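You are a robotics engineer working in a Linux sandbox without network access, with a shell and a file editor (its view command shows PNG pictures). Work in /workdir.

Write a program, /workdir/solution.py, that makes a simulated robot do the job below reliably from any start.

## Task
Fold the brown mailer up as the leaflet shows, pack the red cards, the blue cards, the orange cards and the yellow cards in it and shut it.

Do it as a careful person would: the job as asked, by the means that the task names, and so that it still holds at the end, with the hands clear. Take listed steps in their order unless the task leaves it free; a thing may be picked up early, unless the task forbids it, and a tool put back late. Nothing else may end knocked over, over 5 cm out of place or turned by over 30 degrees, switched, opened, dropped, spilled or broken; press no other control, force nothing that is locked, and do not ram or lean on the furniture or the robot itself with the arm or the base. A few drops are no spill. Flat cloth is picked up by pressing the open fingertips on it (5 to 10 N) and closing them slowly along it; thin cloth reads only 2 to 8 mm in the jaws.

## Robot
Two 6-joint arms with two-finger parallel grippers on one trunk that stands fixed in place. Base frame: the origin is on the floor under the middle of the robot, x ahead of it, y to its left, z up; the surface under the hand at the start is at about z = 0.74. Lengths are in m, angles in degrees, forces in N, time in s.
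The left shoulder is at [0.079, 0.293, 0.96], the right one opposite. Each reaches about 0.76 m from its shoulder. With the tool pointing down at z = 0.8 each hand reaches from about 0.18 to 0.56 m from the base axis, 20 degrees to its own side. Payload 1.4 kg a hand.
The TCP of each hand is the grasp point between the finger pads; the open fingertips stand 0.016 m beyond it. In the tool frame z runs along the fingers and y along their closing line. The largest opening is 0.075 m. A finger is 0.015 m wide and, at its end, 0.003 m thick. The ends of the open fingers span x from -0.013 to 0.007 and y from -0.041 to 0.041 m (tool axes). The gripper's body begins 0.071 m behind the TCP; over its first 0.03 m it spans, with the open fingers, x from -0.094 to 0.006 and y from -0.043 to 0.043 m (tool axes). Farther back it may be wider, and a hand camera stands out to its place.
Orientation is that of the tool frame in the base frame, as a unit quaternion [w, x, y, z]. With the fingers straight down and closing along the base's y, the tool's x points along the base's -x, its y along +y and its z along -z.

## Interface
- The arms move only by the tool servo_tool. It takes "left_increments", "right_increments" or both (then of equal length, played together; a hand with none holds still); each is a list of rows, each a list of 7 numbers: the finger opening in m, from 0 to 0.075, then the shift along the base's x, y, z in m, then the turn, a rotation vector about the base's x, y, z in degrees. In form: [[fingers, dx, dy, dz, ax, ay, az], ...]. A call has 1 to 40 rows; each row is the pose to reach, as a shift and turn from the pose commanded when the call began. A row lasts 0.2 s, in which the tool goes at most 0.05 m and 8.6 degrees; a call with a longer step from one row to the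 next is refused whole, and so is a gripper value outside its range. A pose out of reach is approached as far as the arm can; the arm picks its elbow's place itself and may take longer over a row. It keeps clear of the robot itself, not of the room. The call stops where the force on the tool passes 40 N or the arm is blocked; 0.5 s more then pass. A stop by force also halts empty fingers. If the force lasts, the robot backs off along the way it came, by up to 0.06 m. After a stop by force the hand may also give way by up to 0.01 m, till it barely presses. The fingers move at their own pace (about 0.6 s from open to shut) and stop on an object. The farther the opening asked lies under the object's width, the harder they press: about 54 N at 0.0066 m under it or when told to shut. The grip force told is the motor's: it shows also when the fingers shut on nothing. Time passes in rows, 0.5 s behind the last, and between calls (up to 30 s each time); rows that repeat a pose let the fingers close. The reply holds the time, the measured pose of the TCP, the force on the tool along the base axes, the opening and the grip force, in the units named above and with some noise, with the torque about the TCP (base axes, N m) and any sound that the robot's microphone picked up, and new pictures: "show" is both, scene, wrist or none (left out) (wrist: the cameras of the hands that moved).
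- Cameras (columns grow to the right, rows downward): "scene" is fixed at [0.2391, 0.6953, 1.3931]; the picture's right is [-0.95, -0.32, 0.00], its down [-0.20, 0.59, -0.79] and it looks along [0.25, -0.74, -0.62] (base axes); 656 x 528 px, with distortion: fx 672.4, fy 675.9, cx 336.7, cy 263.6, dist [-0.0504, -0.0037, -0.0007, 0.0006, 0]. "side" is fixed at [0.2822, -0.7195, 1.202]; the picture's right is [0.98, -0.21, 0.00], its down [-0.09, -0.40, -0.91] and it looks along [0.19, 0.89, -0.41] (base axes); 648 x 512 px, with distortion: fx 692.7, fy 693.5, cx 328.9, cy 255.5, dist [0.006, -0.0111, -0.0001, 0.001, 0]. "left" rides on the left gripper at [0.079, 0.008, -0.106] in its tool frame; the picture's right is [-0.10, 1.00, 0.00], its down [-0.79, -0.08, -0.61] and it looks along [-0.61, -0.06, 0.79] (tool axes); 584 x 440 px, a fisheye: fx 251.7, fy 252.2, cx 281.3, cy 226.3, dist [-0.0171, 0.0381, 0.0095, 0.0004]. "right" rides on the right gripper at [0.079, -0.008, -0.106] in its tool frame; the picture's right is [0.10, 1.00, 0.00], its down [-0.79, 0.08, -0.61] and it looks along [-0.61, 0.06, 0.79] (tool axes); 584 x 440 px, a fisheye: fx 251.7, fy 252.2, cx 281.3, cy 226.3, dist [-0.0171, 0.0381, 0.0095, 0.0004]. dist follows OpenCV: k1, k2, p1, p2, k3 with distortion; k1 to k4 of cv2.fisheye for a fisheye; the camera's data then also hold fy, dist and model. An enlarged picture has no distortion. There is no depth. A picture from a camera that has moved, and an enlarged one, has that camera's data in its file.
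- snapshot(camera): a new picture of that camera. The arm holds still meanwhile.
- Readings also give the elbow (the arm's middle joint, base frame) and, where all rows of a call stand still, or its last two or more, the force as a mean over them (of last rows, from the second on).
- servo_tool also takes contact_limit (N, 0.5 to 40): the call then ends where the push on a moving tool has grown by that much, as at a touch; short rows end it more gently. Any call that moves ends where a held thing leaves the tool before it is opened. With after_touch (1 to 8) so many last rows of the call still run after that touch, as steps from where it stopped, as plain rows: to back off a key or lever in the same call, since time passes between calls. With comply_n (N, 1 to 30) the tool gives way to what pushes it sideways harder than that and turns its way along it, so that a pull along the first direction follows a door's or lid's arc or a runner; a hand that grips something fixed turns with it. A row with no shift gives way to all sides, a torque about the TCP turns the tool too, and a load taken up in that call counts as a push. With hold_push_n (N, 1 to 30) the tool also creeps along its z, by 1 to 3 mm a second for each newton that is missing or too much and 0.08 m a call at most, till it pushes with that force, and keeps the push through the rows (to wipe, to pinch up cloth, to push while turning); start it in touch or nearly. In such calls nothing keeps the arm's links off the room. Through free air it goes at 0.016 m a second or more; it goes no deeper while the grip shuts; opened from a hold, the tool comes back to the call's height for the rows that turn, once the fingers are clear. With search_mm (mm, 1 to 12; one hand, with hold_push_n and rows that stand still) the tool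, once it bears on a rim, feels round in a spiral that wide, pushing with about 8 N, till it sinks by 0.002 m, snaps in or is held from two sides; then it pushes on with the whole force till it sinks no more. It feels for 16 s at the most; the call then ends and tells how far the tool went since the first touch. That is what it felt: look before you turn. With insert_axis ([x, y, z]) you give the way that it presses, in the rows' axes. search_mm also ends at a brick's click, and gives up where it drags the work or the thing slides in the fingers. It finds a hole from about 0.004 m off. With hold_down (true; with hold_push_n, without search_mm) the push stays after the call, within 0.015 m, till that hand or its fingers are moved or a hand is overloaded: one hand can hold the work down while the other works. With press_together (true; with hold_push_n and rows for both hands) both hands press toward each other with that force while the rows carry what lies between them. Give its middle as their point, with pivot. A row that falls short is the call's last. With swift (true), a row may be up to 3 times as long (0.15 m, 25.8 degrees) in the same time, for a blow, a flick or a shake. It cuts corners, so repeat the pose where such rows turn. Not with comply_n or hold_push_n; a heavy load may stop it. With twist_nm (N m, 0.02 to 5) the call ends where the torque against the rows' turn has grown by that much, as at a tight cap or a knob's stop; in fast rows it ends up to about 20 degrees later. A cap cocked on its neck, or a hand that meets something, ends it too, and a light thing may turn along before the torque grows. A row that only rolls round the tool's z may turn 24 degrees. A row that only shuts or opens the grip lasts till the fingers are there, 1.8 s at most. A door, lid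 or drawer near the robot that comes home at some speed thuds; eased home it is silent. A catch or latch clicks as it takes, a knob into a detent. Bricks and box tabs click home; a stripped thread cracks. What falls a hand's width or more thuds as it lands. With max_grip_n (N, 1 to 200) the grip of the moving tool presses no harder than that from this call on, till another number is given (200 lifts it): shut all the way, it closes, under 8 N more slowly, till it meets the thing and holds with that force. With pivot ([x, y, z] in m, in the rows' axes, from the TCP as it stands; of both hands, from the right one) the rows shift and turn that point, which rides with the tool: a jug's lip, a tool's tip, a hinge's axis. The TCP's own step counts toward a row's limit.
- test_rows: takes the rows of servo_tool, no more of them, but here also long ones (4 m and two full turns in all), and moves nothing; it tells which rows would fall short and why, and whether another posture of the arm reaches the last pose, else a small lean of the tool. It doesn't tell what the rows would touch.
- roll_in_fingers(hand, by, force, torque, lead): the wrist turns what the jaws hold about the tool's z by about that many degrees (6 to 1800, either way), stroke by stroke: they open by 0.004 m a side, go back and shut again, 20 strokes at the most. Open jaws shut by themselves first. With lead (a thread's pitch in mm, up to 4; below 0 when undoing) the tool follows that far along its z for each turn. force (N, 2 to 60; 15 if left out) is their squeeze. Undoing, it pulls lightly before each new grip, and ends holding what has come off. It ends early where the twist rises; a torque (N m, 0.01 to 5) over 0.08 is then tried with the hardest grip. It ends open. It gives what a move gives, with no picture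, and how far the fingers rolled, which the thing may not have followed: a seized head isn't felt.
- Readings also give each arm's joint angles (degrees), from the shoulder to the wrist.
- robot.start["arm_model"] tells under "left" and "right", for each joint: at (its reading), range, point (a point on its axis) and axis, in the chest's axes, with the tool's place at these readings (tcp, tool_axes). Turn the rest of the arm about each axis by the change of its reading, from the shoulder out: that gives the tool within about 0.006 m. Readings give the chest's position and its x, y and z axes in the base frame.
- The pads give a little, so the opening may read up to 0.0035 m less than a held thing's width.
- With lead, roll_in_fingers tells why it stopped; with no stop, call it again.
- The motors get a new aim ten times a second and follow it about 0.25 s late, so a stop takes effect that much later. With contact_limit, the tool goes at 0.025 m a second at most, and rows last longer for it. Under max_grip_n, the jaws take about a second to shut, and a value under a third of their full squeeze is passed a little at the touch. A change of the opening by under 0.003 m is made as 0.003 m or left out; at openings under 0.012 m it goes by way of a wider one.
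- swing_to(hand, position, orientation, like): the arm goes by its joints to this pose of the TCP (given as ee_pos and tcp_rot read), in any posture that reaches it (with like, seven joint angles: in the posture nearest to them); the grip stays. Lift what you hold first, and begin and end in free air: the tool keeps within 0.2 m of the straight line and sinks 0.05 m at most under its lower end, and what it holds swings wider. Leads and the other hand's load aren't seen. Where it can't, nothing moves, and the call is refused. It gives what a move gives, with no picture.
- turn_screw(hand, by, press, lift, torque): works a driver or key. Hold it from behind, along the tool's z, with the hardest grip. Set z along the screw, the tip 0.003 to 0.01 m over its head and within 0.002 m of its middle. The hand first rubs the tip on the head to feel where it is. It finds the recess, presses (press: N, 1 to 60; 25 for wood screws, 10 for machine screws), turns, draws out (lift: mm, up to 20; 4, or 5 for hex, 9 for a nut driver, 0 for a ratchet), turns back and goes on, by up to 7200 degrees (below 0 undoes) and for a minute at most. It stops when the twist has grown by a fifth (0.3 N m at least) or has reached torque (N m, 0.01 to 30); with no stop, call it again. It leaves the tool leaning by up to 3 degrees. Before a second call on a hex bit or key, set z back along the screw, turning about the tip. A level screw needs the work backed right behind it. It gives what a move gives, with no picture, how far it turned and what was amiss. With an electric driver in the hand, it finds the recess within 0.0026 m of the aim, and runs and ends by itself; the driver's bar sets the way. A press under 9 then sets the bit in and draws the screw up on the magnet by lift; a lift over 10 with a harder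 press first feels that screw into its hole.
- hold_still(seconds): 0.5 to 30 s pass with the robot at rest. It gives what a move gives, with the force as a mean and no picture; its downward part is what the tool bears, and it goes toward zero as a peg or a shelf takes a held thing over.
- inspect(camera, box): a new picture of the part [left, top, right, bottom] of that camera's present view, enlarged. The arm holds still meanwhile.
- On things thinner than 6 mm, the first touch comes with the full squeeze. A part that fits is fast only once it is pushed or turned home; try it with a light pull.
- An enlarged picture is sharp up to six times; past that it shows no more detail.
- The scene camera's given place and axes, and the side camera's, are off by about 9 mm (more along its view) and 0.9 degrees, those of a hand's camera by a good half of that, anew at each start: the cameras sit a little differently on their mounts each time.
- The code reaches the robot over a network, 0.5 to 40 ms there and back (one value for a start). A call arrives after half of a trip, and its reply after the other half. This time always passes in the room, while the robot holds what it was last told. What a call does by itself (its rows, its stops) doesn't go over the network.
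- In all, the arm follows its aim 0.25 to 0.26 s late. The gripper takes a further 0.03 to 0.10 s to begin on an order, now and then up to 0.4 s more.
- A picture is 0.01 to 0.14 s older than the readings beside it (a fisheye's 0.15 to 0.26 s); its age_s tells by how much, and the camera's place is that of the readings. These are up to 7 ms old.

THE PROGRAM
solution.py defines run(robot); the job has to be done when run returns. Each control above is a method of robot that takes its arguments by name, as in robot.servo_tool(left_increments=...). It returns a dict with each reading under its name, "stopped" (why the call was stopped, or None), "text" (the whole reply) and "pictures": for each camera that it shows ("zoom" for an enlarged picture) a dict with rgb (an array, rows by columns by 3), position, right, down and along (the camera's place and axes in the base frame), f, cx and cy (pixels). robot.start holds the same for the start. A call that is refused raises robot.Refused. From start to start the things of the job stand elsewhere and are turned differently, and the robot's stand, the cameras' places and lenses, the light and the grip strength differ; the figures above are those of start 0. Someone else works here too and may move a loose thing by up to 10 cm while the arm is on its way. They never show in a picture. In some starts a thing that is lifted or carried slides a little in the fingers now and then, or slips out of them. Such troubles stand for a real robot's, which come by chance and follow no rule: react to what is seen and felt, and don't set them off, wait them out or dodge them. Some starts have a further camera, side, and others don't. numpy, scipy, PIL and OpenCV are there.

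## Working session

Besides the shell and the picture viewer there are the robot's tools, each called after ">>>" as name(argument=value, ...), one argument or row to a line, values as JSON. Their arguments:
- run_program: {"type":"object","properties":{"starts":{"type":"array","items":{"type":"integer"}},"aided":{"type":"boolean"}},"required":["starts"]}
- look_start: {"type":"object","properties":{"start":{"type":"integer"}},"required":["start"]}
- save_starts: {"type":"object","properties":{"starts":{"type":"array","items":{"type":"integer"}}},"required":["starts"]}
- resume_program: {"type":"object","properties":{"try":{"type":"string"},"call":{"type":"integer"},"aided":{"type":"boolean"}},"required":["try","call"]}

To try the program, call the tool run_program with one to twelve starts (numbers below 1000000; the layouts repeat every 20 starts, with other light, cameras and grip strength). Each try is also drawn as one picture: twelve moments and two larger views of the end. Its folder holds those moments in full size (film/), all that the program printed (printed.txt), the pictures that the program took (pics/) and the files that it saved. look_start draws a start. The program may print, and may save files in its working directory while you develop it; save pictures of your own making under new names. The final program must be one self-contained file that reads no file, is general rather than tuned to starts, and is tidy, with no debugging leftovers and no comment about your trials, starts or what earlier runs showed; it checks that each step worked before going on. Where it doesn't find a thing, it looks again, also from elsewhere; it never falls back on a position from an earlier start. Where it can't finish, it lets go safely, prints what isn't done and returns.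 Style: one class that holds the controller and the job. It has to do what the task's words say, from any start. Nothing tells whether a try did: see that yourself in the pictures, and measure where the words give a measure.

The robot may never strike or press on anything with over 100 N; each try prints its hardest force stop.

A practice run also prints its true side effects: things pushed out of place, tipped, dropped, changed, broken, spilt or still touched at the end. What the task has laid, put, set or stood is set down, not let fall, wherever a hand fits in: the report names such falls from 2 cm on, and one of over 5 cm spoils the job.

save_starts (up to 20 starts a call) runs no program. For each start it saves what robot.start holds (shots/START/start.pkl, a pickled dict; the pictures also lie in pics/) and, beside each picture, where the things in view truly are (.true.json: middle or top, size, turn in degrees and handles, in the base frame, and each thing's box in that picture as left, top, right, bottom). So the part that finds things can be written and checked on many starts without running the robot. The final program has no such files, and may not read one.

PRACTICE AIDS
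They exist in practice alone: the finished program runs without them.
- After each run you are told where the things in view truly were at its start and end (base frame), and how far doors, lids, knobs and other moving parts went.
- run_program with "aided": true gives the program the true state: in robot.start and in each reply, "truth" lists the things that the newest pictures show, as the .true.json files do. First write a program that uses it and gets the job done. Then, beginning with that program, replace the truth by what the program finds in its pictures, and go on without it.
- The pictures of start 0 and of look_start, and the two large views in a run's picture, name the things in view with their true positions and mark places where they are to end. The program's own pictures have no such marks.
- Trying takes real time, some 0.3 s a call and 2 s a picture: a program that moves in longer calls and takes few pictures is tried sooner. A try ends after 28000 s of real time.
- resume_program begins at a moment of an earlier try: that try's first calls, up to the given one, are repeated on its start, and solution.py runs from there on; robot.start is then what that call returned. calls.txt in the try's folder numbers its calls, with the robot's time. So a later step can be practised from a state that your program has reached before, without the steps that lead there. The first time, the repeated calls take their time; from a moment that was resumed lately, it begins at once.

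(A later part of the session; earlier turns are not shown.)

```bash
cd /workdir && cat src/30_fold*
```

```text
    # ---- Holding ----

    def place(self, way):
        return apply(inv(self.box) @ way.pose, TIP)

    def raised(self, way, height):
        """The way point lifted to a height, and drawn in where the arm is stretched."""
        return self.shifted(way, max(0, height - self.place(way)[2]) * (W - np.clip(way.pose[0, 3] / 150 - 3.2, 0, 0.7) * U))

    def route(self, s, way, height, wide=None):
        """Way points that rise to a height, go round the mailer that wide, and come down to the way point."""
        ways = [self.raised(self.goal[s], height), self.raised(way, height)]
        if wide:
            ways[1:1] = [self.shifted(w, max(0, wide - s * self.place(w)[1]) * s * V) for w in ways]
        return ways + [way]

    def hold_down(self, s, spot, R, slant=20, force=20.0):
        way = self.way([*spot, HALF], R, 0, CORNER)
        self.move({s: self.route(s, self.shifted(way, 16 * W - slant * U), 75) + [self.shifted(way, 9 * W)]})
        self.press(s, way, force)

    def press(self, s, way, force):
        """Presses down with a force, or with less where the arm's reading of it nears the limit."""
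        self.move({s: [way, self.shifted(way, push=-2 * W)]}, speed=20)
        self.move({s: self.shifted(way, push=-16 * W)}, speed=60)
        reading = np.linalg.norm(self.reading[HAND[s] + '_wrist_force'])
        self.note('press', reading) if reading > 22 else 0
        self.move({s: self.shifted(way, push=-min(force, 16 + max(0, 31 - reading)) * W)}, speed=60)

    def lift_off(self, s, slant=12):
        here = self.shifted(self.goal[s])
        self.move({s: [here, here, self.shifted(here, 12 * W)]}, speed=80)
        above = self.shifted(here, 75 * W - slant * U)
        aside = self.shifted(above, max(0, 130 - s * self.place(here)[1]) * s * V)
        self.move({s: [self.shifted(here, 18 * W - slant * U), above, aside]})

    def park(self, *hands, ahead=0):
        """Takes hands up beside the mailer, where their cameras see all of it."""
        x, y = np.clip(self.box[:2, 3], (300, -60), (400, 70))
        ways = {}
        for s in hands:
            R = lean(s, 0, 25, 50 + ahead / 2)
            ways[s] = self.route(s, Way(pose(R, [x - 20 + ahead, y + s * 165, TABLE + 150] - R @ TIP), 75, np.zeros(3)), 150)
        self.move(ways, speed=160, rest=1)
        for s in hands:
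            self.settle(s, 3.5, 150)

    # ---- Creasing ----

    def pinch_up(self, s, edge, inward, R, length, force, angle):
        """Raises a flat panel with one hand: one fingertip presses on the card beyond the crease while
        the other squeezes the panel's edge and rolls it up. Tells whether the edge stayed on the pad."""
        across, stride = V * np.sign(inward @ R[:, 1]), (length + 74) / 2
        foot = edge + stride * inward + HALF * W

        def at(a, grip, push=0.0, on_foot=0.7):
            reach = foot - edge - length * ((1 - cos(a)) * inward + sin(a) * W) + HALF * W
            span = 75 if grip == 75 else np.linalg.norm(reach)
            roll = rot(np.cross(W, inward) * np.arctan2(-reach[2], reach @ inward))
            way = self.way(foot, roll @ R, grip, CORNER + across * span / 2, -push * W)
            return way._replace(at=CORNER + across * span * (on_foot - 0.5))

        self.move({s: self.route(s, self.shifted(at(0, 75), 10 * W), 75)})
        self.settle(s)
        self.move({s: [at(0, 75), at(0, 75, 2)]}, speed=20)
        self.move({s: at(0, 75, force)}, speed=50, rest=1)
        for on_foot in (0.7, 0.78, 0.86, 0.94):  # eases the outer finger till it slides to the edge
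            self.move({s: at(0, 20, force, on_foot)}, speed=400, rest=7, max_grip_n=0.55 * force)
            first = self.opening(s)
            self.note('ease', on_foot * 100, first) if on_foot > 0.7 or first > stride else 0
            if first < stride + 1:
                break
        if first > length:
            self.move({s: [at(a, 20, force) for a in np.linspace(0, angle, 5)[1:]]}, speed=18, rest=2)
        held = first > length and self.opening(s) > length - 6
        self.note('pinch', first, self.opening(s), self.tip(s, CORNER - across * self.opening(s) / 2)[2])
        self.move({s: self.goal[s]._replace(grip=75)}, speed=400, rest=3, max_grip_n=200)
        loose = self.shifted(self.goal[s])
        self.move({s: [loose, self.shifted(loose, 12 * W - 6 * inward), self.shifted(at(8, 75), 40 * W - 8 * inward)]}, speed=80)
        return held

    def bend(self, s, panel, at, first, most, limit=14.0, by_side=True, by_edge=0, braced=False):
        """Folds a crease with the way points at(angle), where the finger lies over the panel's side edge
        or its far edge. The arm is soft, so at each step it pushes as hard as it was pushed back at
        the last, square to the contact so as not to slip. Up to the angle `by_edge` the pad bears on
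        the bare edge, and leads by force rather than by place. Where the work is `braced`, the hand
        that holds it pushes against the other. Gives the angle reached."""
        axis, reached, force, hold = PANELS[panel].axis, first, 0.0, self.goal[-s]
        self.move({s: at(first)}, speed=60)
        for _ in range(30):
            step, extra = (5, 1.2) if reached < by_edge else (np.clip((most - reached) / 3, 5, 12), 0)
            angle = reached + step
            way, T = at(angle), panel_poses({**self.angles, panel: angle})[panel]
            normal, outward = T[:3, 2], T[:3, :3] @ np.cross(W, axis)
            edge = outward if by_side else T[:3, :3] @ axis
            finger = unit(np.cross(np.cross(edge, self.box[:3, :3].T @ way.pose[:3, 2]), edge))
            push = unit(normal - 0.1 * outward - 0.8 * min(0, normal @ finger) * finger)
            ways = {s: self.shifted(way, push=(force + extra) * push)}
            if braced:
                ways[-s] = hold._replace(push=hold.push - ways[s].push * (0.7, 0.7, 0))
            self.move(ways, speed=70)
            lever = (apply(inv(T), self.place(way)) - PANELS[panel].point) @ np.cross(W, axis)
            lag = (self.place(way) - self.tip(s)) @ push / (push @ normal)
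            reached, force = max(reached, angle - np.degrees(lag / max(lever, 35))), max(0, self.load(s) @ push)
            self.angles[panel] = max(first, 0.654 * reached - 8)
            self.trace(panel, reached, force, T[:3, :3].T @ (self.tip(s) - self.place(way)))
            if reached > most - 3 or force > limit:
                break
        return reached

    def set_crease(self, s, panel, at, first, most, rest, away, **options):
        """Folds a crease, holds it so that it springs back less, and takes the finger away."""
        hold = self.goal[-s]
        most = self.bend(s, panel, at, first, most, **options)
        self.move({s: self.goal[s]._replace(push=0.75 * self.goal[s].push),
                   -s: hold._replace(push=(hold.push + self.goal[-s].push) / 2)})
        self.peek('pressed', at=(100, 0, 20))
        self.dwell()
        back = [at(a) for a in np.linspace(max(most, rest), rest, 7)]
        self.move({s: back + [self.shifted(back[-1], away)], -s: hold}, speed=80)

    def fold_over(self, s, panel, crease, length, R, hold, most):
        """Gets a pad behind a panel's raised edge and folds the panel over while the other hand holds:
        first by its edge, then by its face."""
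        inward, first = np.cross(PANELS[panel].axis, W), max(12, self.angles[panel] - 15)
        pad, slope = TIP - V * 20 * np.sign(inward @ R[:, 1]), np.degrees(np.arcsin(inward @ R[:, 2]))
        lowest = np.clip(length * sin(self.angles[panel]) - 11, 2, 8)

        def at(a):
            along, normal = sin(a) * W - cos(a) * inward, -sin(a) * inward - cos(a) * W
            bite = 14 * (sin(slope) * inward - cos(slope) * W if a < 90 - slope else -along)
            place = crease + length * along + HALF * normal + bite
            return self.way(place + max(0, lowest - place[2]) * W, R, 40, pad)

        above, behind = self.shifted(at(first), 25 * W - 18 * inward), self.shifted(at(first), 4 * W - 10 * inward)
        self.move({s: self.route(s, above, 45) + [behind]}, speed=90)
        self.hold_down(-s, **hold)
        self.move({s: self.shifted(at(first), -6 * inward)}, speed=60)
        self.set_crease(s, panel, at, first, most, 60, 48 * W - 8 * inward, by_side=False, by_edge=40, braced=True)
        self.lift_off(-s)

    def dwell(self):
        """Card that is held folded springs back less."""
        self.reading = self.robot.hold_still(seconds=30)

    def make_room(self, s):
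        """Takes the other hand out to its own side."""
        other = self.goal[-s]
        rise, shift = max(0, 85 - self.place(other)[2]) * W, max(0, 190 + s * self.place(other)[1]) * -s * V
        self.move({-s: [self.shifted(other, rise), self.shifted(other, rise + shift)]})

    def pinch_panel(self, name, s, edge, inward, R, length, force, angle):
        self.arrange()
        self.make_room(s)
        first = max(0, self.angles.get(name, 0))
        held = self.pinch_up(s, edge, inward, R, length, force, min(45, angle - first))
        self.angles[name] = first + (12 if held else 3)
        self.look(name)

    def lift_panel(self, name, least, *pinch):
        """Gets a flat panel's edge off the table, so that a finger finds room under it."""
        self.insist(lambda: self.angles.get(name, 0) > least, lambda _: self.pinch_panel(name, *pinch),
                    'a panel does not come off the table', 5)

    def crease_wing(self, s, most):
        name = 'wing', s
        self.lift_panel(name, 6, s, np.array([200, s * 130, 0]), -s * V, lean(s, 0, 33), 48, 20, 36)
        hold = dict(spot=(185, -s * 26), R=lean(-s, 22, 25))
        self.fold_over(s, name, np.array([200, s * 82, 0]), 48, lean(s, 20, 33), hold, most)
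        self.look(name)

    def lift_side(self, s):
        self.lift_panel(('inner', s), 8.5, s, np.array([0, s * 213.2, 0]), -s * V, lean(s, 0, 15), 59, 20, 45)

    def crease_front_wall(self, s, most):
        """This long crease gives way with a snap: a second pinch takes it past that, before the soft arm pushes it."""
        near = self.nearer_hand()
        pinch = near, np.array([-121.7, near * 40, 0]), U, lean(near, 0, 20, 90), 57.7, 26
        self.lift_panel('front', 6, *pinch, 40)
        if self.angles['front'] < 20:
            self.pinch_panel('front', *pinch, self.angles['front'] + 42)
        hold = dict(spot=(23, -s * 30), R=lean(-s, -2, 36, 90), slant=0, force=25)
        self.fold_over(s, 'front', np.array([-64, s * 22, 0]), 57.7, lean(s, -18, 38, 90), hold, most)
        self.angles.update({('front ear', s): -8, ('front ear', -s): -8})
        self.look('front', ('front ear', s), ('front ear', -s))

    def slide(self, target):
        """Draws the blank over the table with a fingertip on each side wall, or on the base where that is
        raised; but not so far that a finger would press beyond the table's edge."""
        def point(s):
            if self.angles.get(('outer', s), 0) > 20:
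                return np.array([-14, s * 34, HALF])
            x = apply(self.box, s * 135 * V)[0]
            return np.array([np.clip(max(285 - x, min(self.edge + 50 - target[0, 3], 400 - x)), 10, 52), s * 135, HALF])

        def spot(s, box, height=0.0, push=(0, 0, 0)):
            R = lean(s, 0, 4, 80) if point(s)[0] > 0 else box[:3, :3] @ lean(s, 0, 28, 84)
            return Way(pose(R, apply(box, point(s) + height * W) - R @ TIP), 0, np.array(push, float))

        press, short = -13 * W, max(0, *(self.edge + 45 - apply(target, point(s))[0] for s in HAND))
        target = pose(np.eye(3), short * U) @ target
        self.move({s: self.route(s, spot(s, self.box, 9), 75) for s in HAND})
        self.move({s: [spot(s, self.box), spot(s, self.box, 0, press)] for s in HAND}, speed=40, rest=1)
        drag = {s: press + 6 * unit((spot(s, target).pose - spot(s, self.box).pose)[:3, 3] + 1e-6) for s in HAND}
        track = [blend(self.box, target, t) for t in np.linspace(0, 1, 5)]
        self.move({s: [spot(s, box, 0, drag[s]) for box in track] for s in HAND}, speed=60, rest=1)
        self.catch_up(*HAND)
        self.move({s: [spot(s, target, 0, press), spot(s, target), spot(s, target, 75)] for s in HAND}, speed=80)
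        self.box = target

    def sweep(self, panel, angle, spot, R, gap=0.0, grip=0.0, finger=(1, -1)):
        """The way point behind a panel whose crease is at that angle."""
        return self.against({**self.angles, panel: angle}, panel, spot, R, grip, finger, gap)

    def above_table(self, way, height=1.5):
        low = apply(inv(self.box) @ way.pose, finger_points(way.grip))[:, 2].min()
        return way._replace(pose=self.shifted(way, max(0, height - HALF - low) * W).pose)

    def wing_grip(self, s, grip=0.0, back=0.0, pitch=0.0, rise=0.0, force=0.0):
        """The way point astride an upright wing, for the back wall's angle and the lid's pitch; the force bends the wall."""
        lid = panel_poses({'back': back, 'lid': pitch - back})['lid']
        place = apply(lid, (148, s * (82 + 15 * cos(self.angles['wing', s])), 19.5 + rise))
        way = self.way(place, lid[:3, :3] @ lean(s), grip, np.zeros(3), force * (cos(back) * W - sin(back) * U))
        return way._replace(at=apply(inv(way.pose) @ self.box @ lid, (105, s * (82 - 35 * sin(back)), 0)))

    def crease_flap(self, s, most):
        """One hand lifts a flat lid by its wing, so that the other gets a finger under the flap."""
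        def at(a, gap=0.0):
            spot = np.interp(a, [25, 90], [285, 280]), s * np.interp(a, [15, 50, 150], [60, 57, 52])
            R = lean(s, np.interp(a, [50, 130], [62, 45]), 18)
            return self.above_table(self.sweep('flap', a, spot, R, gap, 60, (s,)))

        first = max(15, self.angles.get('flap', 0))
        start = at(first, gap=1)
        self.move({s: self.route(s, self.shifted(start, 22 * s * V + 5 * W), 75, 130)})
        if self.angles.get('flap', 0) < 15:
            self.move({-s: self.route(-s, self.wing_grip(-s, 40, rise=58), 62) + [self.wing_grip(-s, 40)]})
            self.move({-s: self.wing_grip(-s)}, speed=60, rest=4)
            self.move({-s: self.wing_grip(-s, pitch=2.5, rise=15)}, speed=60, rest=1)
            self.peek('lifted', at=(200, 0, 20))
            self.move({s: start}, speed=50, rest=1)
            self.peek('under', at=(200, 0, 20))
            self.move({-s: [self.wing_grip(-s, grip, pitch=2, rise=9) for grip in (0, 30)]}, speed=60, rest=2)
            self.peek('freed', at=(200, 0, 20))
            self.move({-s: self.wing_grip(-s, 30, rise=62)})
        self.hold_down(-s, (197, s * 15), lean(-s, 31, 29), slant=0, force=24)
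        self.peek('held', at=(200, 0, 20))
        self.set_crease(s, 'flap', at, first, most, 45, 50 * s * V + 50 * W, limit=17, by_edge=50, braced=True)
        self.lift_off(-s)
        self.look('flap')

    def crease_back_wall(self, s, most):
        """Takes the lid by a wing and carries it over the base, nearly level: that folds the back wall
< truncated lines 254-357 >
...st=1)
        self.show(s, 'over')
        _, v, w = self.tip(s, TIP - s * V * 21)
        on_top = s * v < 84 and w > 43 or MOCK
        self.angles.update({outer: 50, top: 50, inner: 65} if on_top else {outer: 45})
        return on_top

    def latch_side(self, s):
        """The far hand leaves its hold and pinches the side wall flat; the near hand presses the tabs
        into their slots. Tells whether they clicked."""
        def astride(v, w, down=0.0, gap=0.0):
            grip = 94.8 - v + gap
            return self.way((-16, s * v, w), lean(s, 0, 34), grip, TIP - s * V * grip / 2, -down * W)

        loose, self.heard = self.shifted(self.goal[-s]), []
        free = loose._replace(grip=30) if self.place(loose)[2] > 10 else loose
        rising = [self.shifted(free, rise * W) for rise in (15, 85 - self.place(loose)[2])]
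        self.move({-s: [loose, loose, free, free, *rising, astride(20, 85, gap=-30), astride(62, 76, gap=10)]}, speed=80)
        self.show(s, 'above')
        self.settle(-s)
        self.move({-s: [astride(62, 50, 2, 8), astride(63, 38, 6, 3), astride(65, 24, 4, 1), astride(68, 9, 3, 1)],
                   s: [self.on_wall(s, down) for down in (12, 12, 8, 4)]}, speed=40, rest=1)
        for down in (9, 15, 21):
            if self.tip(-s)[2] > 16:
                self.show(s, 'stuck')
                self.move({-s: astride(66, 9, down, 2)}, speed=40, rest=2)
        self.show(s, 'down')
        self.move({-s: [astride(68, 9, 3, 1), astride(76, 8, 1), astride(85.8, 8)], s: self.on_wall(s, 1)}, speed=30)
        for rest in (3, 10):
            for force, grip in ((3, 0), (16, 0), (20, 12), (25, 12), (29, 12)):
                self.move({s: self.on_wall(s, force), -s: self.goal[-s]._replace(grip=grip)}, speed=60, rest=rest)
                self.show(s, 'press %d' % force)
                if len(self.heard) > 1 and grip or self.opening(-s) < 5 or CFG.get('fail', 0) and force == 16 and CFG.pop('fail'):
                    return bool(self.heard)
        return bool(self.heard)

    def build_side(self, s):
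        self.arrange()
        if self.angles.get(('outer', s), 0) < 20:
            self.crease_ears([s], 76)
        if self.locked:
            self.hold_base(-s)
        else:
            self.hold_ear(-s)
            self.stand_front(s)
            self.look('front', hands=[s])
        if not self.raise_side(s):
            raise Stopped('a side wall did not come up')
        latched = self.latch_side(s) or MOCK
        free = self.shifted(self.goal[-s], grip=30 if latched else 60)
        self.move({-s: free, s: self.on_wall(s, 6)}, speed=100, rest=3, max_grip_n=200)
        self.move({-s: [self.shifted(free, 70 * W - 16 * U), self.shifted(free, 75 * W - 16 * U - 120 * s * V)]}, speed=80)
        loose = self.on_wall(s, 0)
        self.move({s: [loose, loose, self.shifted(loose, 9 * W + 8 * s * V), self.shifted(loose, 25 * W + 70 * s * V)]}, speed=80)
        walls = 'front', 'back', *((name, s) for name in ('outer', 'top', 'inner', 'front ear', 'back ear'))
        if latched:
            self.locked.update(dict.fromkeys(walls, 90))
            self.angles.update(self.locked)
        self.look(*(name for name in walls if name not in self.locked), 'lid')

    def wall_grip(self, s, ahead, grip, rise=0.0, down=0.0):
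        return self.way((-27 - rise / 4, s * 90, 42 + rise), lean(s, 0, ahead), grip, TIP, -down * W)

    def hold_side(self, s):
        self.move({s: self.route(s, self.wall_grip(s, 25, 30, 35), 85) + [self.wall_grip(s, 25, 30)]})
        self.move({s: self.wall_grip(s, 25, 0)}, speed=80, rest=3)

    def carry_box(self, s, station):
        self.hold_side(s)
        self.box = station
        self.move({s: self.wall_grip(s, 25, 0)}, speed=60, rest=2)
        self.move({s: self.wall_grip(s, 25, 30)}, speed=80, rest=2)

    def lid_push(self, s, a, gap=0.0):
        spot = np.interp(a, [-30, 10], [208, 225]), s * np.interp(a, [-20, 30], [62, 30])
        return self.sweep('lid', a, spot, lean(s, np.interp(a, [0, 30, 70], [58, 50, 35]), 12), gap)

    def raise_lid(self, s, most=28):
        """One hand holds a side wall while the other swings the lid up and past upright."""
        first = self.angles['lid']
        start, free, held = self.lid_push(s, first, gap=8), self.wall_grip(-s, 52, 30), self.wall_grip(-s, 52, 0)
        self.move({-s: free, s: self.route(s, self.shifted(start, 50 * s * V), 85, 170) + [start]})
        self.move({-s: [held, held, self.shifted(held, push=-8 * W)]}, speed=80, rest=2)
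        self.bend(s, 'lid', partial(self.lid_push, s), first, most, 6)
        self.peek('raised', half=150, at=(0, 0, 80))
        self.move({s: [self.lid_push(s, most), self.lid_push(s, -10)]}, speed=80)
        above = self.shifted(free, 26 * W - 24 * U)
        self.move({-s: [held, free, free, above, self.shifted(above, 8 * W - 60 * s * V)]}, speed=80)
        self.angles['lid'] = 3

    def hold_wall(self, s, force=24):
        way = self.way((-8, s * 91, 59.8), lean(s, 32, 10), 0, CORNER + s * 2.5 * V)
        self.move({s: [self.shifted(way, 20 * W + 50 * s * V), self.shifted(way, 7 * W)]}, speed=80, rest=1)
        self.settle(s)
        self.press(s, way, force)

    def bend_lid(self, s, most=76):
        self.set_crease(s, 'lid', partial(self.lid_push, s), 0, most, 22, 50 * W + 60 * s * V, limit=6)
        self.angles['lid'] = min(self.angles['lid'], 26)

    def ridge_grip(self, s, lid, flap, grip, out):
        """The way point with one fingertip on the lid and the other on the flap, astride their crease."""
        poses = panel_poses({**self.angles, 'lid': lid, 'flap': flap})
        (along, _, up), (down, _, front) = -poses['lid'][:3, :3].T, poses['flap'][:3, :3].T * [[1], [1], [-1]]
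        R = lean(s, out, 28, 90)
        span = grip * R[:, 1] * np.sign(R[0, 1])
        behind, _ = np.linalg.lstsq(np.c_[along, -down], span + HALF * (front - up), rcond=None)[0]
        return self.way(apply(poses['lid'], (246.6, 0, 0)) + behind * along + HALF * up - span / 2, R, grip, CORNER)

    def lead_lid(self, s, hold, *stages):
        """Leads lid and flap through stages of their grip: at each, the soft arm pushes as hard as it was
        pushed back, and the hand at the way point `hold` pushes against it."""
        for way in [self.ridge_grip(s, *stage) for stage in stages]:
            for _ in range(4):
                push = self.load(s) * (1, 0, 1)
                pushing = self.shifted(way, push=push * 11 / max(11, np.linalg.norm(push)))
                self.move({s: pushing, -s: hold._replace(push=hold.push - pushing.push * (0.7, 0.7, 0))}, speed=40)
                if np.linalg.norm(self.lag(s)[::2]) < 4:
                    break

    def shut_lid(self, s):
        """Pinches the flap in, leads it down behind the front wall, and presses the lid home."""
        def show(tag):
            self.note(self.tip(s) - self.place(self.goal[s]), self.load(s))
            self.peek(tag, half=130, at=(0, 0, 80))

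        hold, start = self.goal[-s], self.ridge_grip(s, self.angles['lid'], max(62, self.angles['flap']), 50, 5)
        self.move({s: self.route(s, self.shifted(start, 25 * W), 175)})
        self.move({s: start}, speed=40)
        self.lead_lid(s, hold, (45, 75, 47, 0), (50, 90, 45, -5), (54, 102, 43, -10), (57, 112, 42, -13))
        show('bent in')
        if self.angles['lid'] < 45 and not (self.load(s)[0] > 1.2 or MOCK):
            raise Stopped('the lid slipped out of the fingers')
        self.lead_lid(s, hold, (63, 112, 42, -15), (68, 112, 42, -15))
        show('at wall')
        self.lead_lid(s, hold, (73, 106, 42, -15), (77, 98, 42, -13), (79, 88, 44, -9))
        show('entered')

        def on_lid(a, force, out=3):
            R = lean(s, out, 28, 90)
            lid = panel_poses({**self.angles, 'lid': a})['lid']
            return self.way(apply(lid, (209, 0, -HALF)), R, 60, CORNER + V * np.sign(R[0, 1]) * 30, force * lid[:3, 2])

        self.move({s: on_lid(80, 4, -5), -s: hold}, speed=40, rest=2)
        show('let go')
        for force in (5, 9, 14):
            self.move({s: on_lid(90, force)}, speed=40, rest=3)
            show('press %d' % force)
            if self.lag(s)[2] > 14:
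                raise Stopped('the finger is not on the lid')
        self.dwell()
        up = self.shifted(on_lid(90, 0), 80 * W + 20 * U)
        self.move({s: [on_lid(90, 0), up, self.shifted(up, 190 * s * V)]}, speed=60)
        self.angles.update(dict.fromkeys(('lid', 'flap', ('wing', LEFT), ('wing', RIGHT)), 90))
        self.peek('shut', half=150, at=(0, 0, 80))

    # ---- The job ----

    def insist(self, done, attempt, failure, tries=4):
        for count in range(tries):
            if done():
                return
            try:
                attempt(count)
            except Stopped as stop:
                self.note('STOPPED', stop)
                self.back_off()
                self.look(*self.loose_creases())
        if failure and not done():
            raise Setback(failure)

    def back_off(self):
        """Sets a held pack down, lets go, and draws the hands back along their fingers and up."""
        for s in HAND:
            if self.goal[s].grip == 0 and self.holds_pack(s):
                with suppress(Stopped):
                    self.move({s: self.shifted(self.goal[s], (4 - self.tip(s)[2]) * W)}, speed=25, contact_limit=6)
        for _ in range(3):
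            loose = {s: Way(self.tool(s), min(75, self.opening(s) + 12), np.zeros(3)) for s in HAND}
            back = {s: drawn_back(way, 35) for s, way in loose.items()}
            up = {s: self.shifted(way, max(0, 120 - self.place(way)[2]) * W) for s, way in back.items()}
            with suppress(Stopped):
                self.move(loose, speed=80, rest=3, max_grip_n=200)
                self.move({s: [back[s], up[s]] for s in HAND}, speed=60)
                return

    def at_station(self):
        off, (shift, angle) = inv(self.station) @ self.box, (36, 10) if self.locked else (14, 4)
        return np.linalg.norm(off[:2, 3]) < shift and off[0, 0] > cos(angle)

    def built(self):
        """The sides whose walls are latched."""
        return [s for s in HAND if ('outer', s) in self.locked]

    def arrange(self):
        """Brings the mailer to its station, and clears the table round it while a side wall lies flat."""
        def attempt(_):
            if self.built():
                self.carry_box(self.built()[0], self.station)
            else:
                self.slide(self.station)
            self.look()
            clear()

        def clear():
            if len(self.built()) < 2:
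                self.clear_table()

        clear()
        self.insist(self.at_station, attempt, 'the mailer does not slide into reach', 5)

    def crease(self, name, least, fold, most):
        """Folds a crease, farther each time, till it stays at the least angle."""
        def attempt(count):
            self.arrange()
            fold(most + 5 * count)

        self.insist(lambda: self.angles.get(name, 0) >= least, attempt, 'a crease does not stay folded')

    def crease_lid(self):
        self.crease(('wing', LEFT), 83, partial(self.crease_wing, LEFT), 155)
        self.crease('flap', 58, partial(self.crease_flap, RIGHT), 108)
        self.crease(('wing', RIGHT), 83, partial(self.crease_wing, RIGHT), 155)

    def crease_walls(self):
        self.station = self.borne
        self.crease('back', 55, partial(self.crease_back_wall, LEFT), 144)
        self.station = self.inland
        self.crease('front', 75, partial(self.crease_front_wall, RIGHT), 152)
        self.station = self.far
        for s in HAND:
            self.lift_side(s)

    def crease_ears(self, sides=HAND, least=86):
        for s in sides:
            for end, name in ((-1, 'front ear'), (1, 'back ear')):
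                self.crease((name, s), least, partial(self.crease_ear, s, end), 157)

    def build_sides(self, sides=(RIGHT, LEFT)):
        for s in sides:
            self.insist(lambda: s in self.built(), lambda _: self.build_side(s), 'a side wall does not latch')

    def pack_all(self):
        def attempt(colour, count):
            if colour not in self.packs or count % 4 == 3:
                self.packs.pop(colour, None)
                self.look_inside()
                self.park(*HAND)
                self.find_packs([view for *_, view in self.tour(LOOKOUTS[-5:])])
                self.look()
                return
            self.arrange()
            T = self.packs[colour]
            handy, taken = self.handy(self.side_of(T)), grown(footprint(panel_corners(self.box, self.angles)), 50)
            approach = grown(footprint([[T[:2, 3], T[:2, 3] - (120, 0), handy]]), 45)
            if self.pack(colour):
                return
            if any(self.move_pack(colour, taken, rise, handy) or self.evict(taken | approach, rise, colour)
                   for rise in (LOW, HIGH)):
                self.look()
            else:
                self.packs.pop(colour)
                self.ground[GRID[..., 0] > 200] *= 0.88  # the heights are guessed on the safe side

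        for colour in COLOURS:
            self.insist(lambda: colour in self.packed, partial(attempt, colour), f'the {colour} cards are not in the mailer', 11)
            self.insist(lambda: not self.misplaced(), lambda count: self.tidy(self.misplaced()[-(count % 2)]), None, 3)

    def close_box(self):
        def swing_up(_):
            self.carry_box(LEFT, self.station)
            self.raise_lid(RIGHT)
            self.look('lid')

        def shut(_):
            self.hold_wall(LEFT)
            self.look('lid', hands=[RIGHT])
            if self.angles['lid'] < 20:
                self.bend_lid(RIGHT)
                self.look('lid', hands=[RIGHT])
            self.shut_lid(RIGHT)
            self.lift_off(LEFT, slant=0)
            self.dwell()
            self.look('lid')

        self.station = pose(turn(W, -22), self.far[:3, 3])
        self.insist(lambda: self.angles['lid'] > -10 and self.at_station(), swing_up, 'the lid does not stay up')
        self.insist(lambda: self.angles['lid'] > 86, shut, 'the lid does not stay shut', 5)

    def fold_up(self):
        self.survey(self.calibrate())
        self.look()
        self.crease_lid()
        self.crease_walls()
        self.crease_ears()
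        self.build_sides()

    def run(self):
        steps = {'folding the mailer up': self.fold_up, 'packing the cards': self.pack_all, 'shutting the mailer': self.close_box}
        for done, step in enumerate(steps.values()):
            try:
                step()
            except (Setback, self.robot.Refused) as reason:
                with suppress(self.robot.Refused):
                    self.back_off()
                print(f'Stopped: {reason}. Not done: {", ".join(list(steps)[done:])}.')
                return
        print('The mailer is folded up, packed and shut.')
```

```bash
cd /workdir && sed -n 250,360p src/30_fold.py
```

```text
        self.look('flap')

    def crease_back_wall(self, s, most):
        """Takes the lid by a wing and carries it over the base, nearly level: that folds the back wall
        forward and the lid back, out of the hands' way. Then draws the blank to its next station."""
        at = partial(self.wing_grip, s)
        R, first = lean(-s, 12, 34, 90), self.angles.get('back', 0)
        pitch = first + self.angles.get('lid', 0)
        self.move({s: self.route(s, at(40, first, pitch, 58), 62) + [at(40, first, pitch)]})
        self.hold_down(-s, (-22, -s * 21), R, slant=0, force=26)
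        self.move({s: at(0, first, pitch)}, speed=60, rest=4)
        self.note('wing grip', self.opening(s))
        arc = np.linspace(first, most, 10)[1:]
        stages = list(zip(arc, np.interp(arc, [30, 70], [9.5, 7.3])))
        braced = [self.shifted(self.goal[-s], push=0.85 * force * sin(a) * U - 26 * W) for a, force in stages]
        self.move({s: [at(0, a, a / 12, 0, force) for a, force in stages], -s: braced}, speed=60, rest=2)
        self.peek('z')
        self.dwell()
        self.move({s: [at(0, a, 12) for a in np.linspace(most, 92, 5)],
                   -s: self.shifted(self.goal[-s], push=-18 * W)}, speed=60, rest=2)
        self.lift_off(-s, slant=0)
        self.make_room(s)
        self.angles.update(back=88, lid=-75)
        self.box = self.inland
        self.move({s: self.shifted(at(0, 92, 12), 8 * U)}, speed=70, rest=2)
        self.move({s: at(30, 92, 12)}, speed=100, rest=2)
        self.move({s: at(30, 92, 12, 55)})
        self.angles.update({'back': 75, 'lid': -70, ('back ear', s): -10, ('back ear', -s): -10})
        self.look('back', 'lid', ('back ear', s), ('back ear', -s))

    def crease_ear(self, s, end, most):
        """Folds an ear in past the right angle; `end` is 1 at the back and -1 at the front."""
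        name = ('back ear' if end > 0 else 'front ear', s)

        def at(a, gap=0.0):
            R = lean(s, 52, 32) if end > 0 else lean(s, np.interp(a, [100, 140], [-12, 0]), 38, 90)
            higher = max(0, 76 - self.angles['back']) / 2 if end > 0 and a < 10 else 0
            return self.above_table(self.sweep(name, a, (end * 87 + higher, s * 135), R, gap), 5)

        first = self.angles[name] if end > 0 or self.angles[name] > 45 else -10
        start = at(first, gap=13)
        self.hold_base(-s)
        self.move({s: self.route(s, self.shifted(start, 30 * s * V + 25 * W), 85, 175) + [start]})
        self.set_crease(s, name, at, first, most, 65, 45 * s * V + 25 * W, limit=6)
        self.lift_off(-s, slant=0)
        self.look(name, name[0].split()[0], 'lid')

    def hold_base(self, s):
        self.hold_down(s, (-14, s * 34), lean(s, 0, 28, 84), slant=0, force=18)

    def hold_ear(self, s):
        """Takes a back ear and presses it onto the base, which sets the back wall upright."""
        ear, first = ('back ear', s), self.angles['back']

        def at(a, grip=0.0, down=0.0):
            place = apply(panel_poses({**self.angles, 'back': a})[ear], (92, s * 130, 0))
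            return self.way(place, turn(V, 90 - a) @ lean(s, 0, 32, 90 - self.angles[ear]), grip, TIP, -down * W)

        self.move({s: self.route(s, self.shifted(at(first, 36), 42 * W), 90)})
        self.settle(s)
        self.move({s: at(first, 36)}, speed=80)
        self.move({s: at(first)}, speed=60, rest=3)
        self.move({s: [at(a, 0, 5) for a in np.linspace(first, 90, 4)] + [at(90, 0, 16)]}, speed=50)
        self.angles['back'] = 90
        self.note('ear grip', self.opening(s))

    def stand_front(self, s):
        """Nudges the front wall upright, or its ear would prop up the side wall's top."""
        at = partial(self.sweep, 'front', spot=(-107, s * 28), R=lean(s, -10, 36, 90))
        start = at(self.angles['front'], gap=10)
        self.move({s: self.route(s, start, 85)})
        self.move({s: self.shifted(at(94), push=1.2 * U)}, speed=50)
        self.dwell()
        self.peek('front', half=130, at=(-30, 0, 40))
        self.move({s: start}, speed=50)
        self.angles['front'] = 88

    def on_wall(self, s, down):
        """The way point with the upper finger pressing on a side wall's top, and the lower one beside the wall."""
        pad = TIP - s * V * 21
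        return self.way((32, s * 77, 54), lean(s, 61, 9), 42, pad, -down * (W + 0.06 * s * V))._replace(at=pad - 12 * W)

    def show(self, s, tag):
        self.note(self.tip(s, TIP - s * V * self.opening(s) / 2), self.load(s), self.tip(-s, TIP - s * V * self.opening(-s) / 2), self.opening(-s), self.heard)
        self.peek(None, half=130, at=(0, s * 40, 50), cams=CFG.get('cams', ('scene', 'side')))
        self.tell(tag, s)

    def raise_side(self, s):
        """Swings a side wall up against the ears and bends its top over them. Tells whether the finger ends on that top."""
        outer, top, inner = (('outer', s), ('top', s), ('inner', s))
        first, curl, skew = self.angles.get(outer, 0), self.angles.get(top, 0) + self.angles[inner], 0 if self.locked else 0.2

        def behind(angle, over=0.0, inward=0.0, down=0.0):
            R, grip = lean(s, np.interp(angle, [0, 20, 80], [32, 44, 59]), 8), np.interp(angle, [60, 90], [0, 48])
            if curl < 70:
                spot = np.interp(angle, [30, 90], [0, 30]), s * np.interp(angle, [0, 30, 70], [206, 194, 170])
                way = self.against({outer: angle, top: over, inner: curl + min(angle, 5)}, inner, spot, R, grip, (-s,))
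            else:
                way = self.against({outer: angle}, outer, (30, s * (141 - over / 4)), R, min(42, 3 * max(0, over - 6)), (-s,))
            return self.shifted(self.above_table(way, 2), push=inward * (skew * U - s * V) - down * W)

        ready = self.shifted(behind(first), (12 + first / 3) * s * V)
        self.move({s: self.route(s, self.shifted(ready, 6 * s * V + 6 * W), 85, 200) + [ready]})
        self.settle(s)
        self.bend(s, outer, lambda a: behind(a, min(a, 6)), first, 84, 8, by_side=False)
        self.show(s, 'risen')
        stages = (15, 7, 4), (30, 6, 9), (50, 3 if curl < 70 else 6, 11), (70, 1 if curl < 70 else 5, 12)
        self.move({s: [behind(90, *stage) for stage in stages] + [self.on_wall(s, 12)]}, speed=40, rest=1)
        self.show(s, 'over')
        _, v, w = self.tip(s, TIP - s * V * 21)
        on_top = s * v < 84 and w > 43 or MOCK
```

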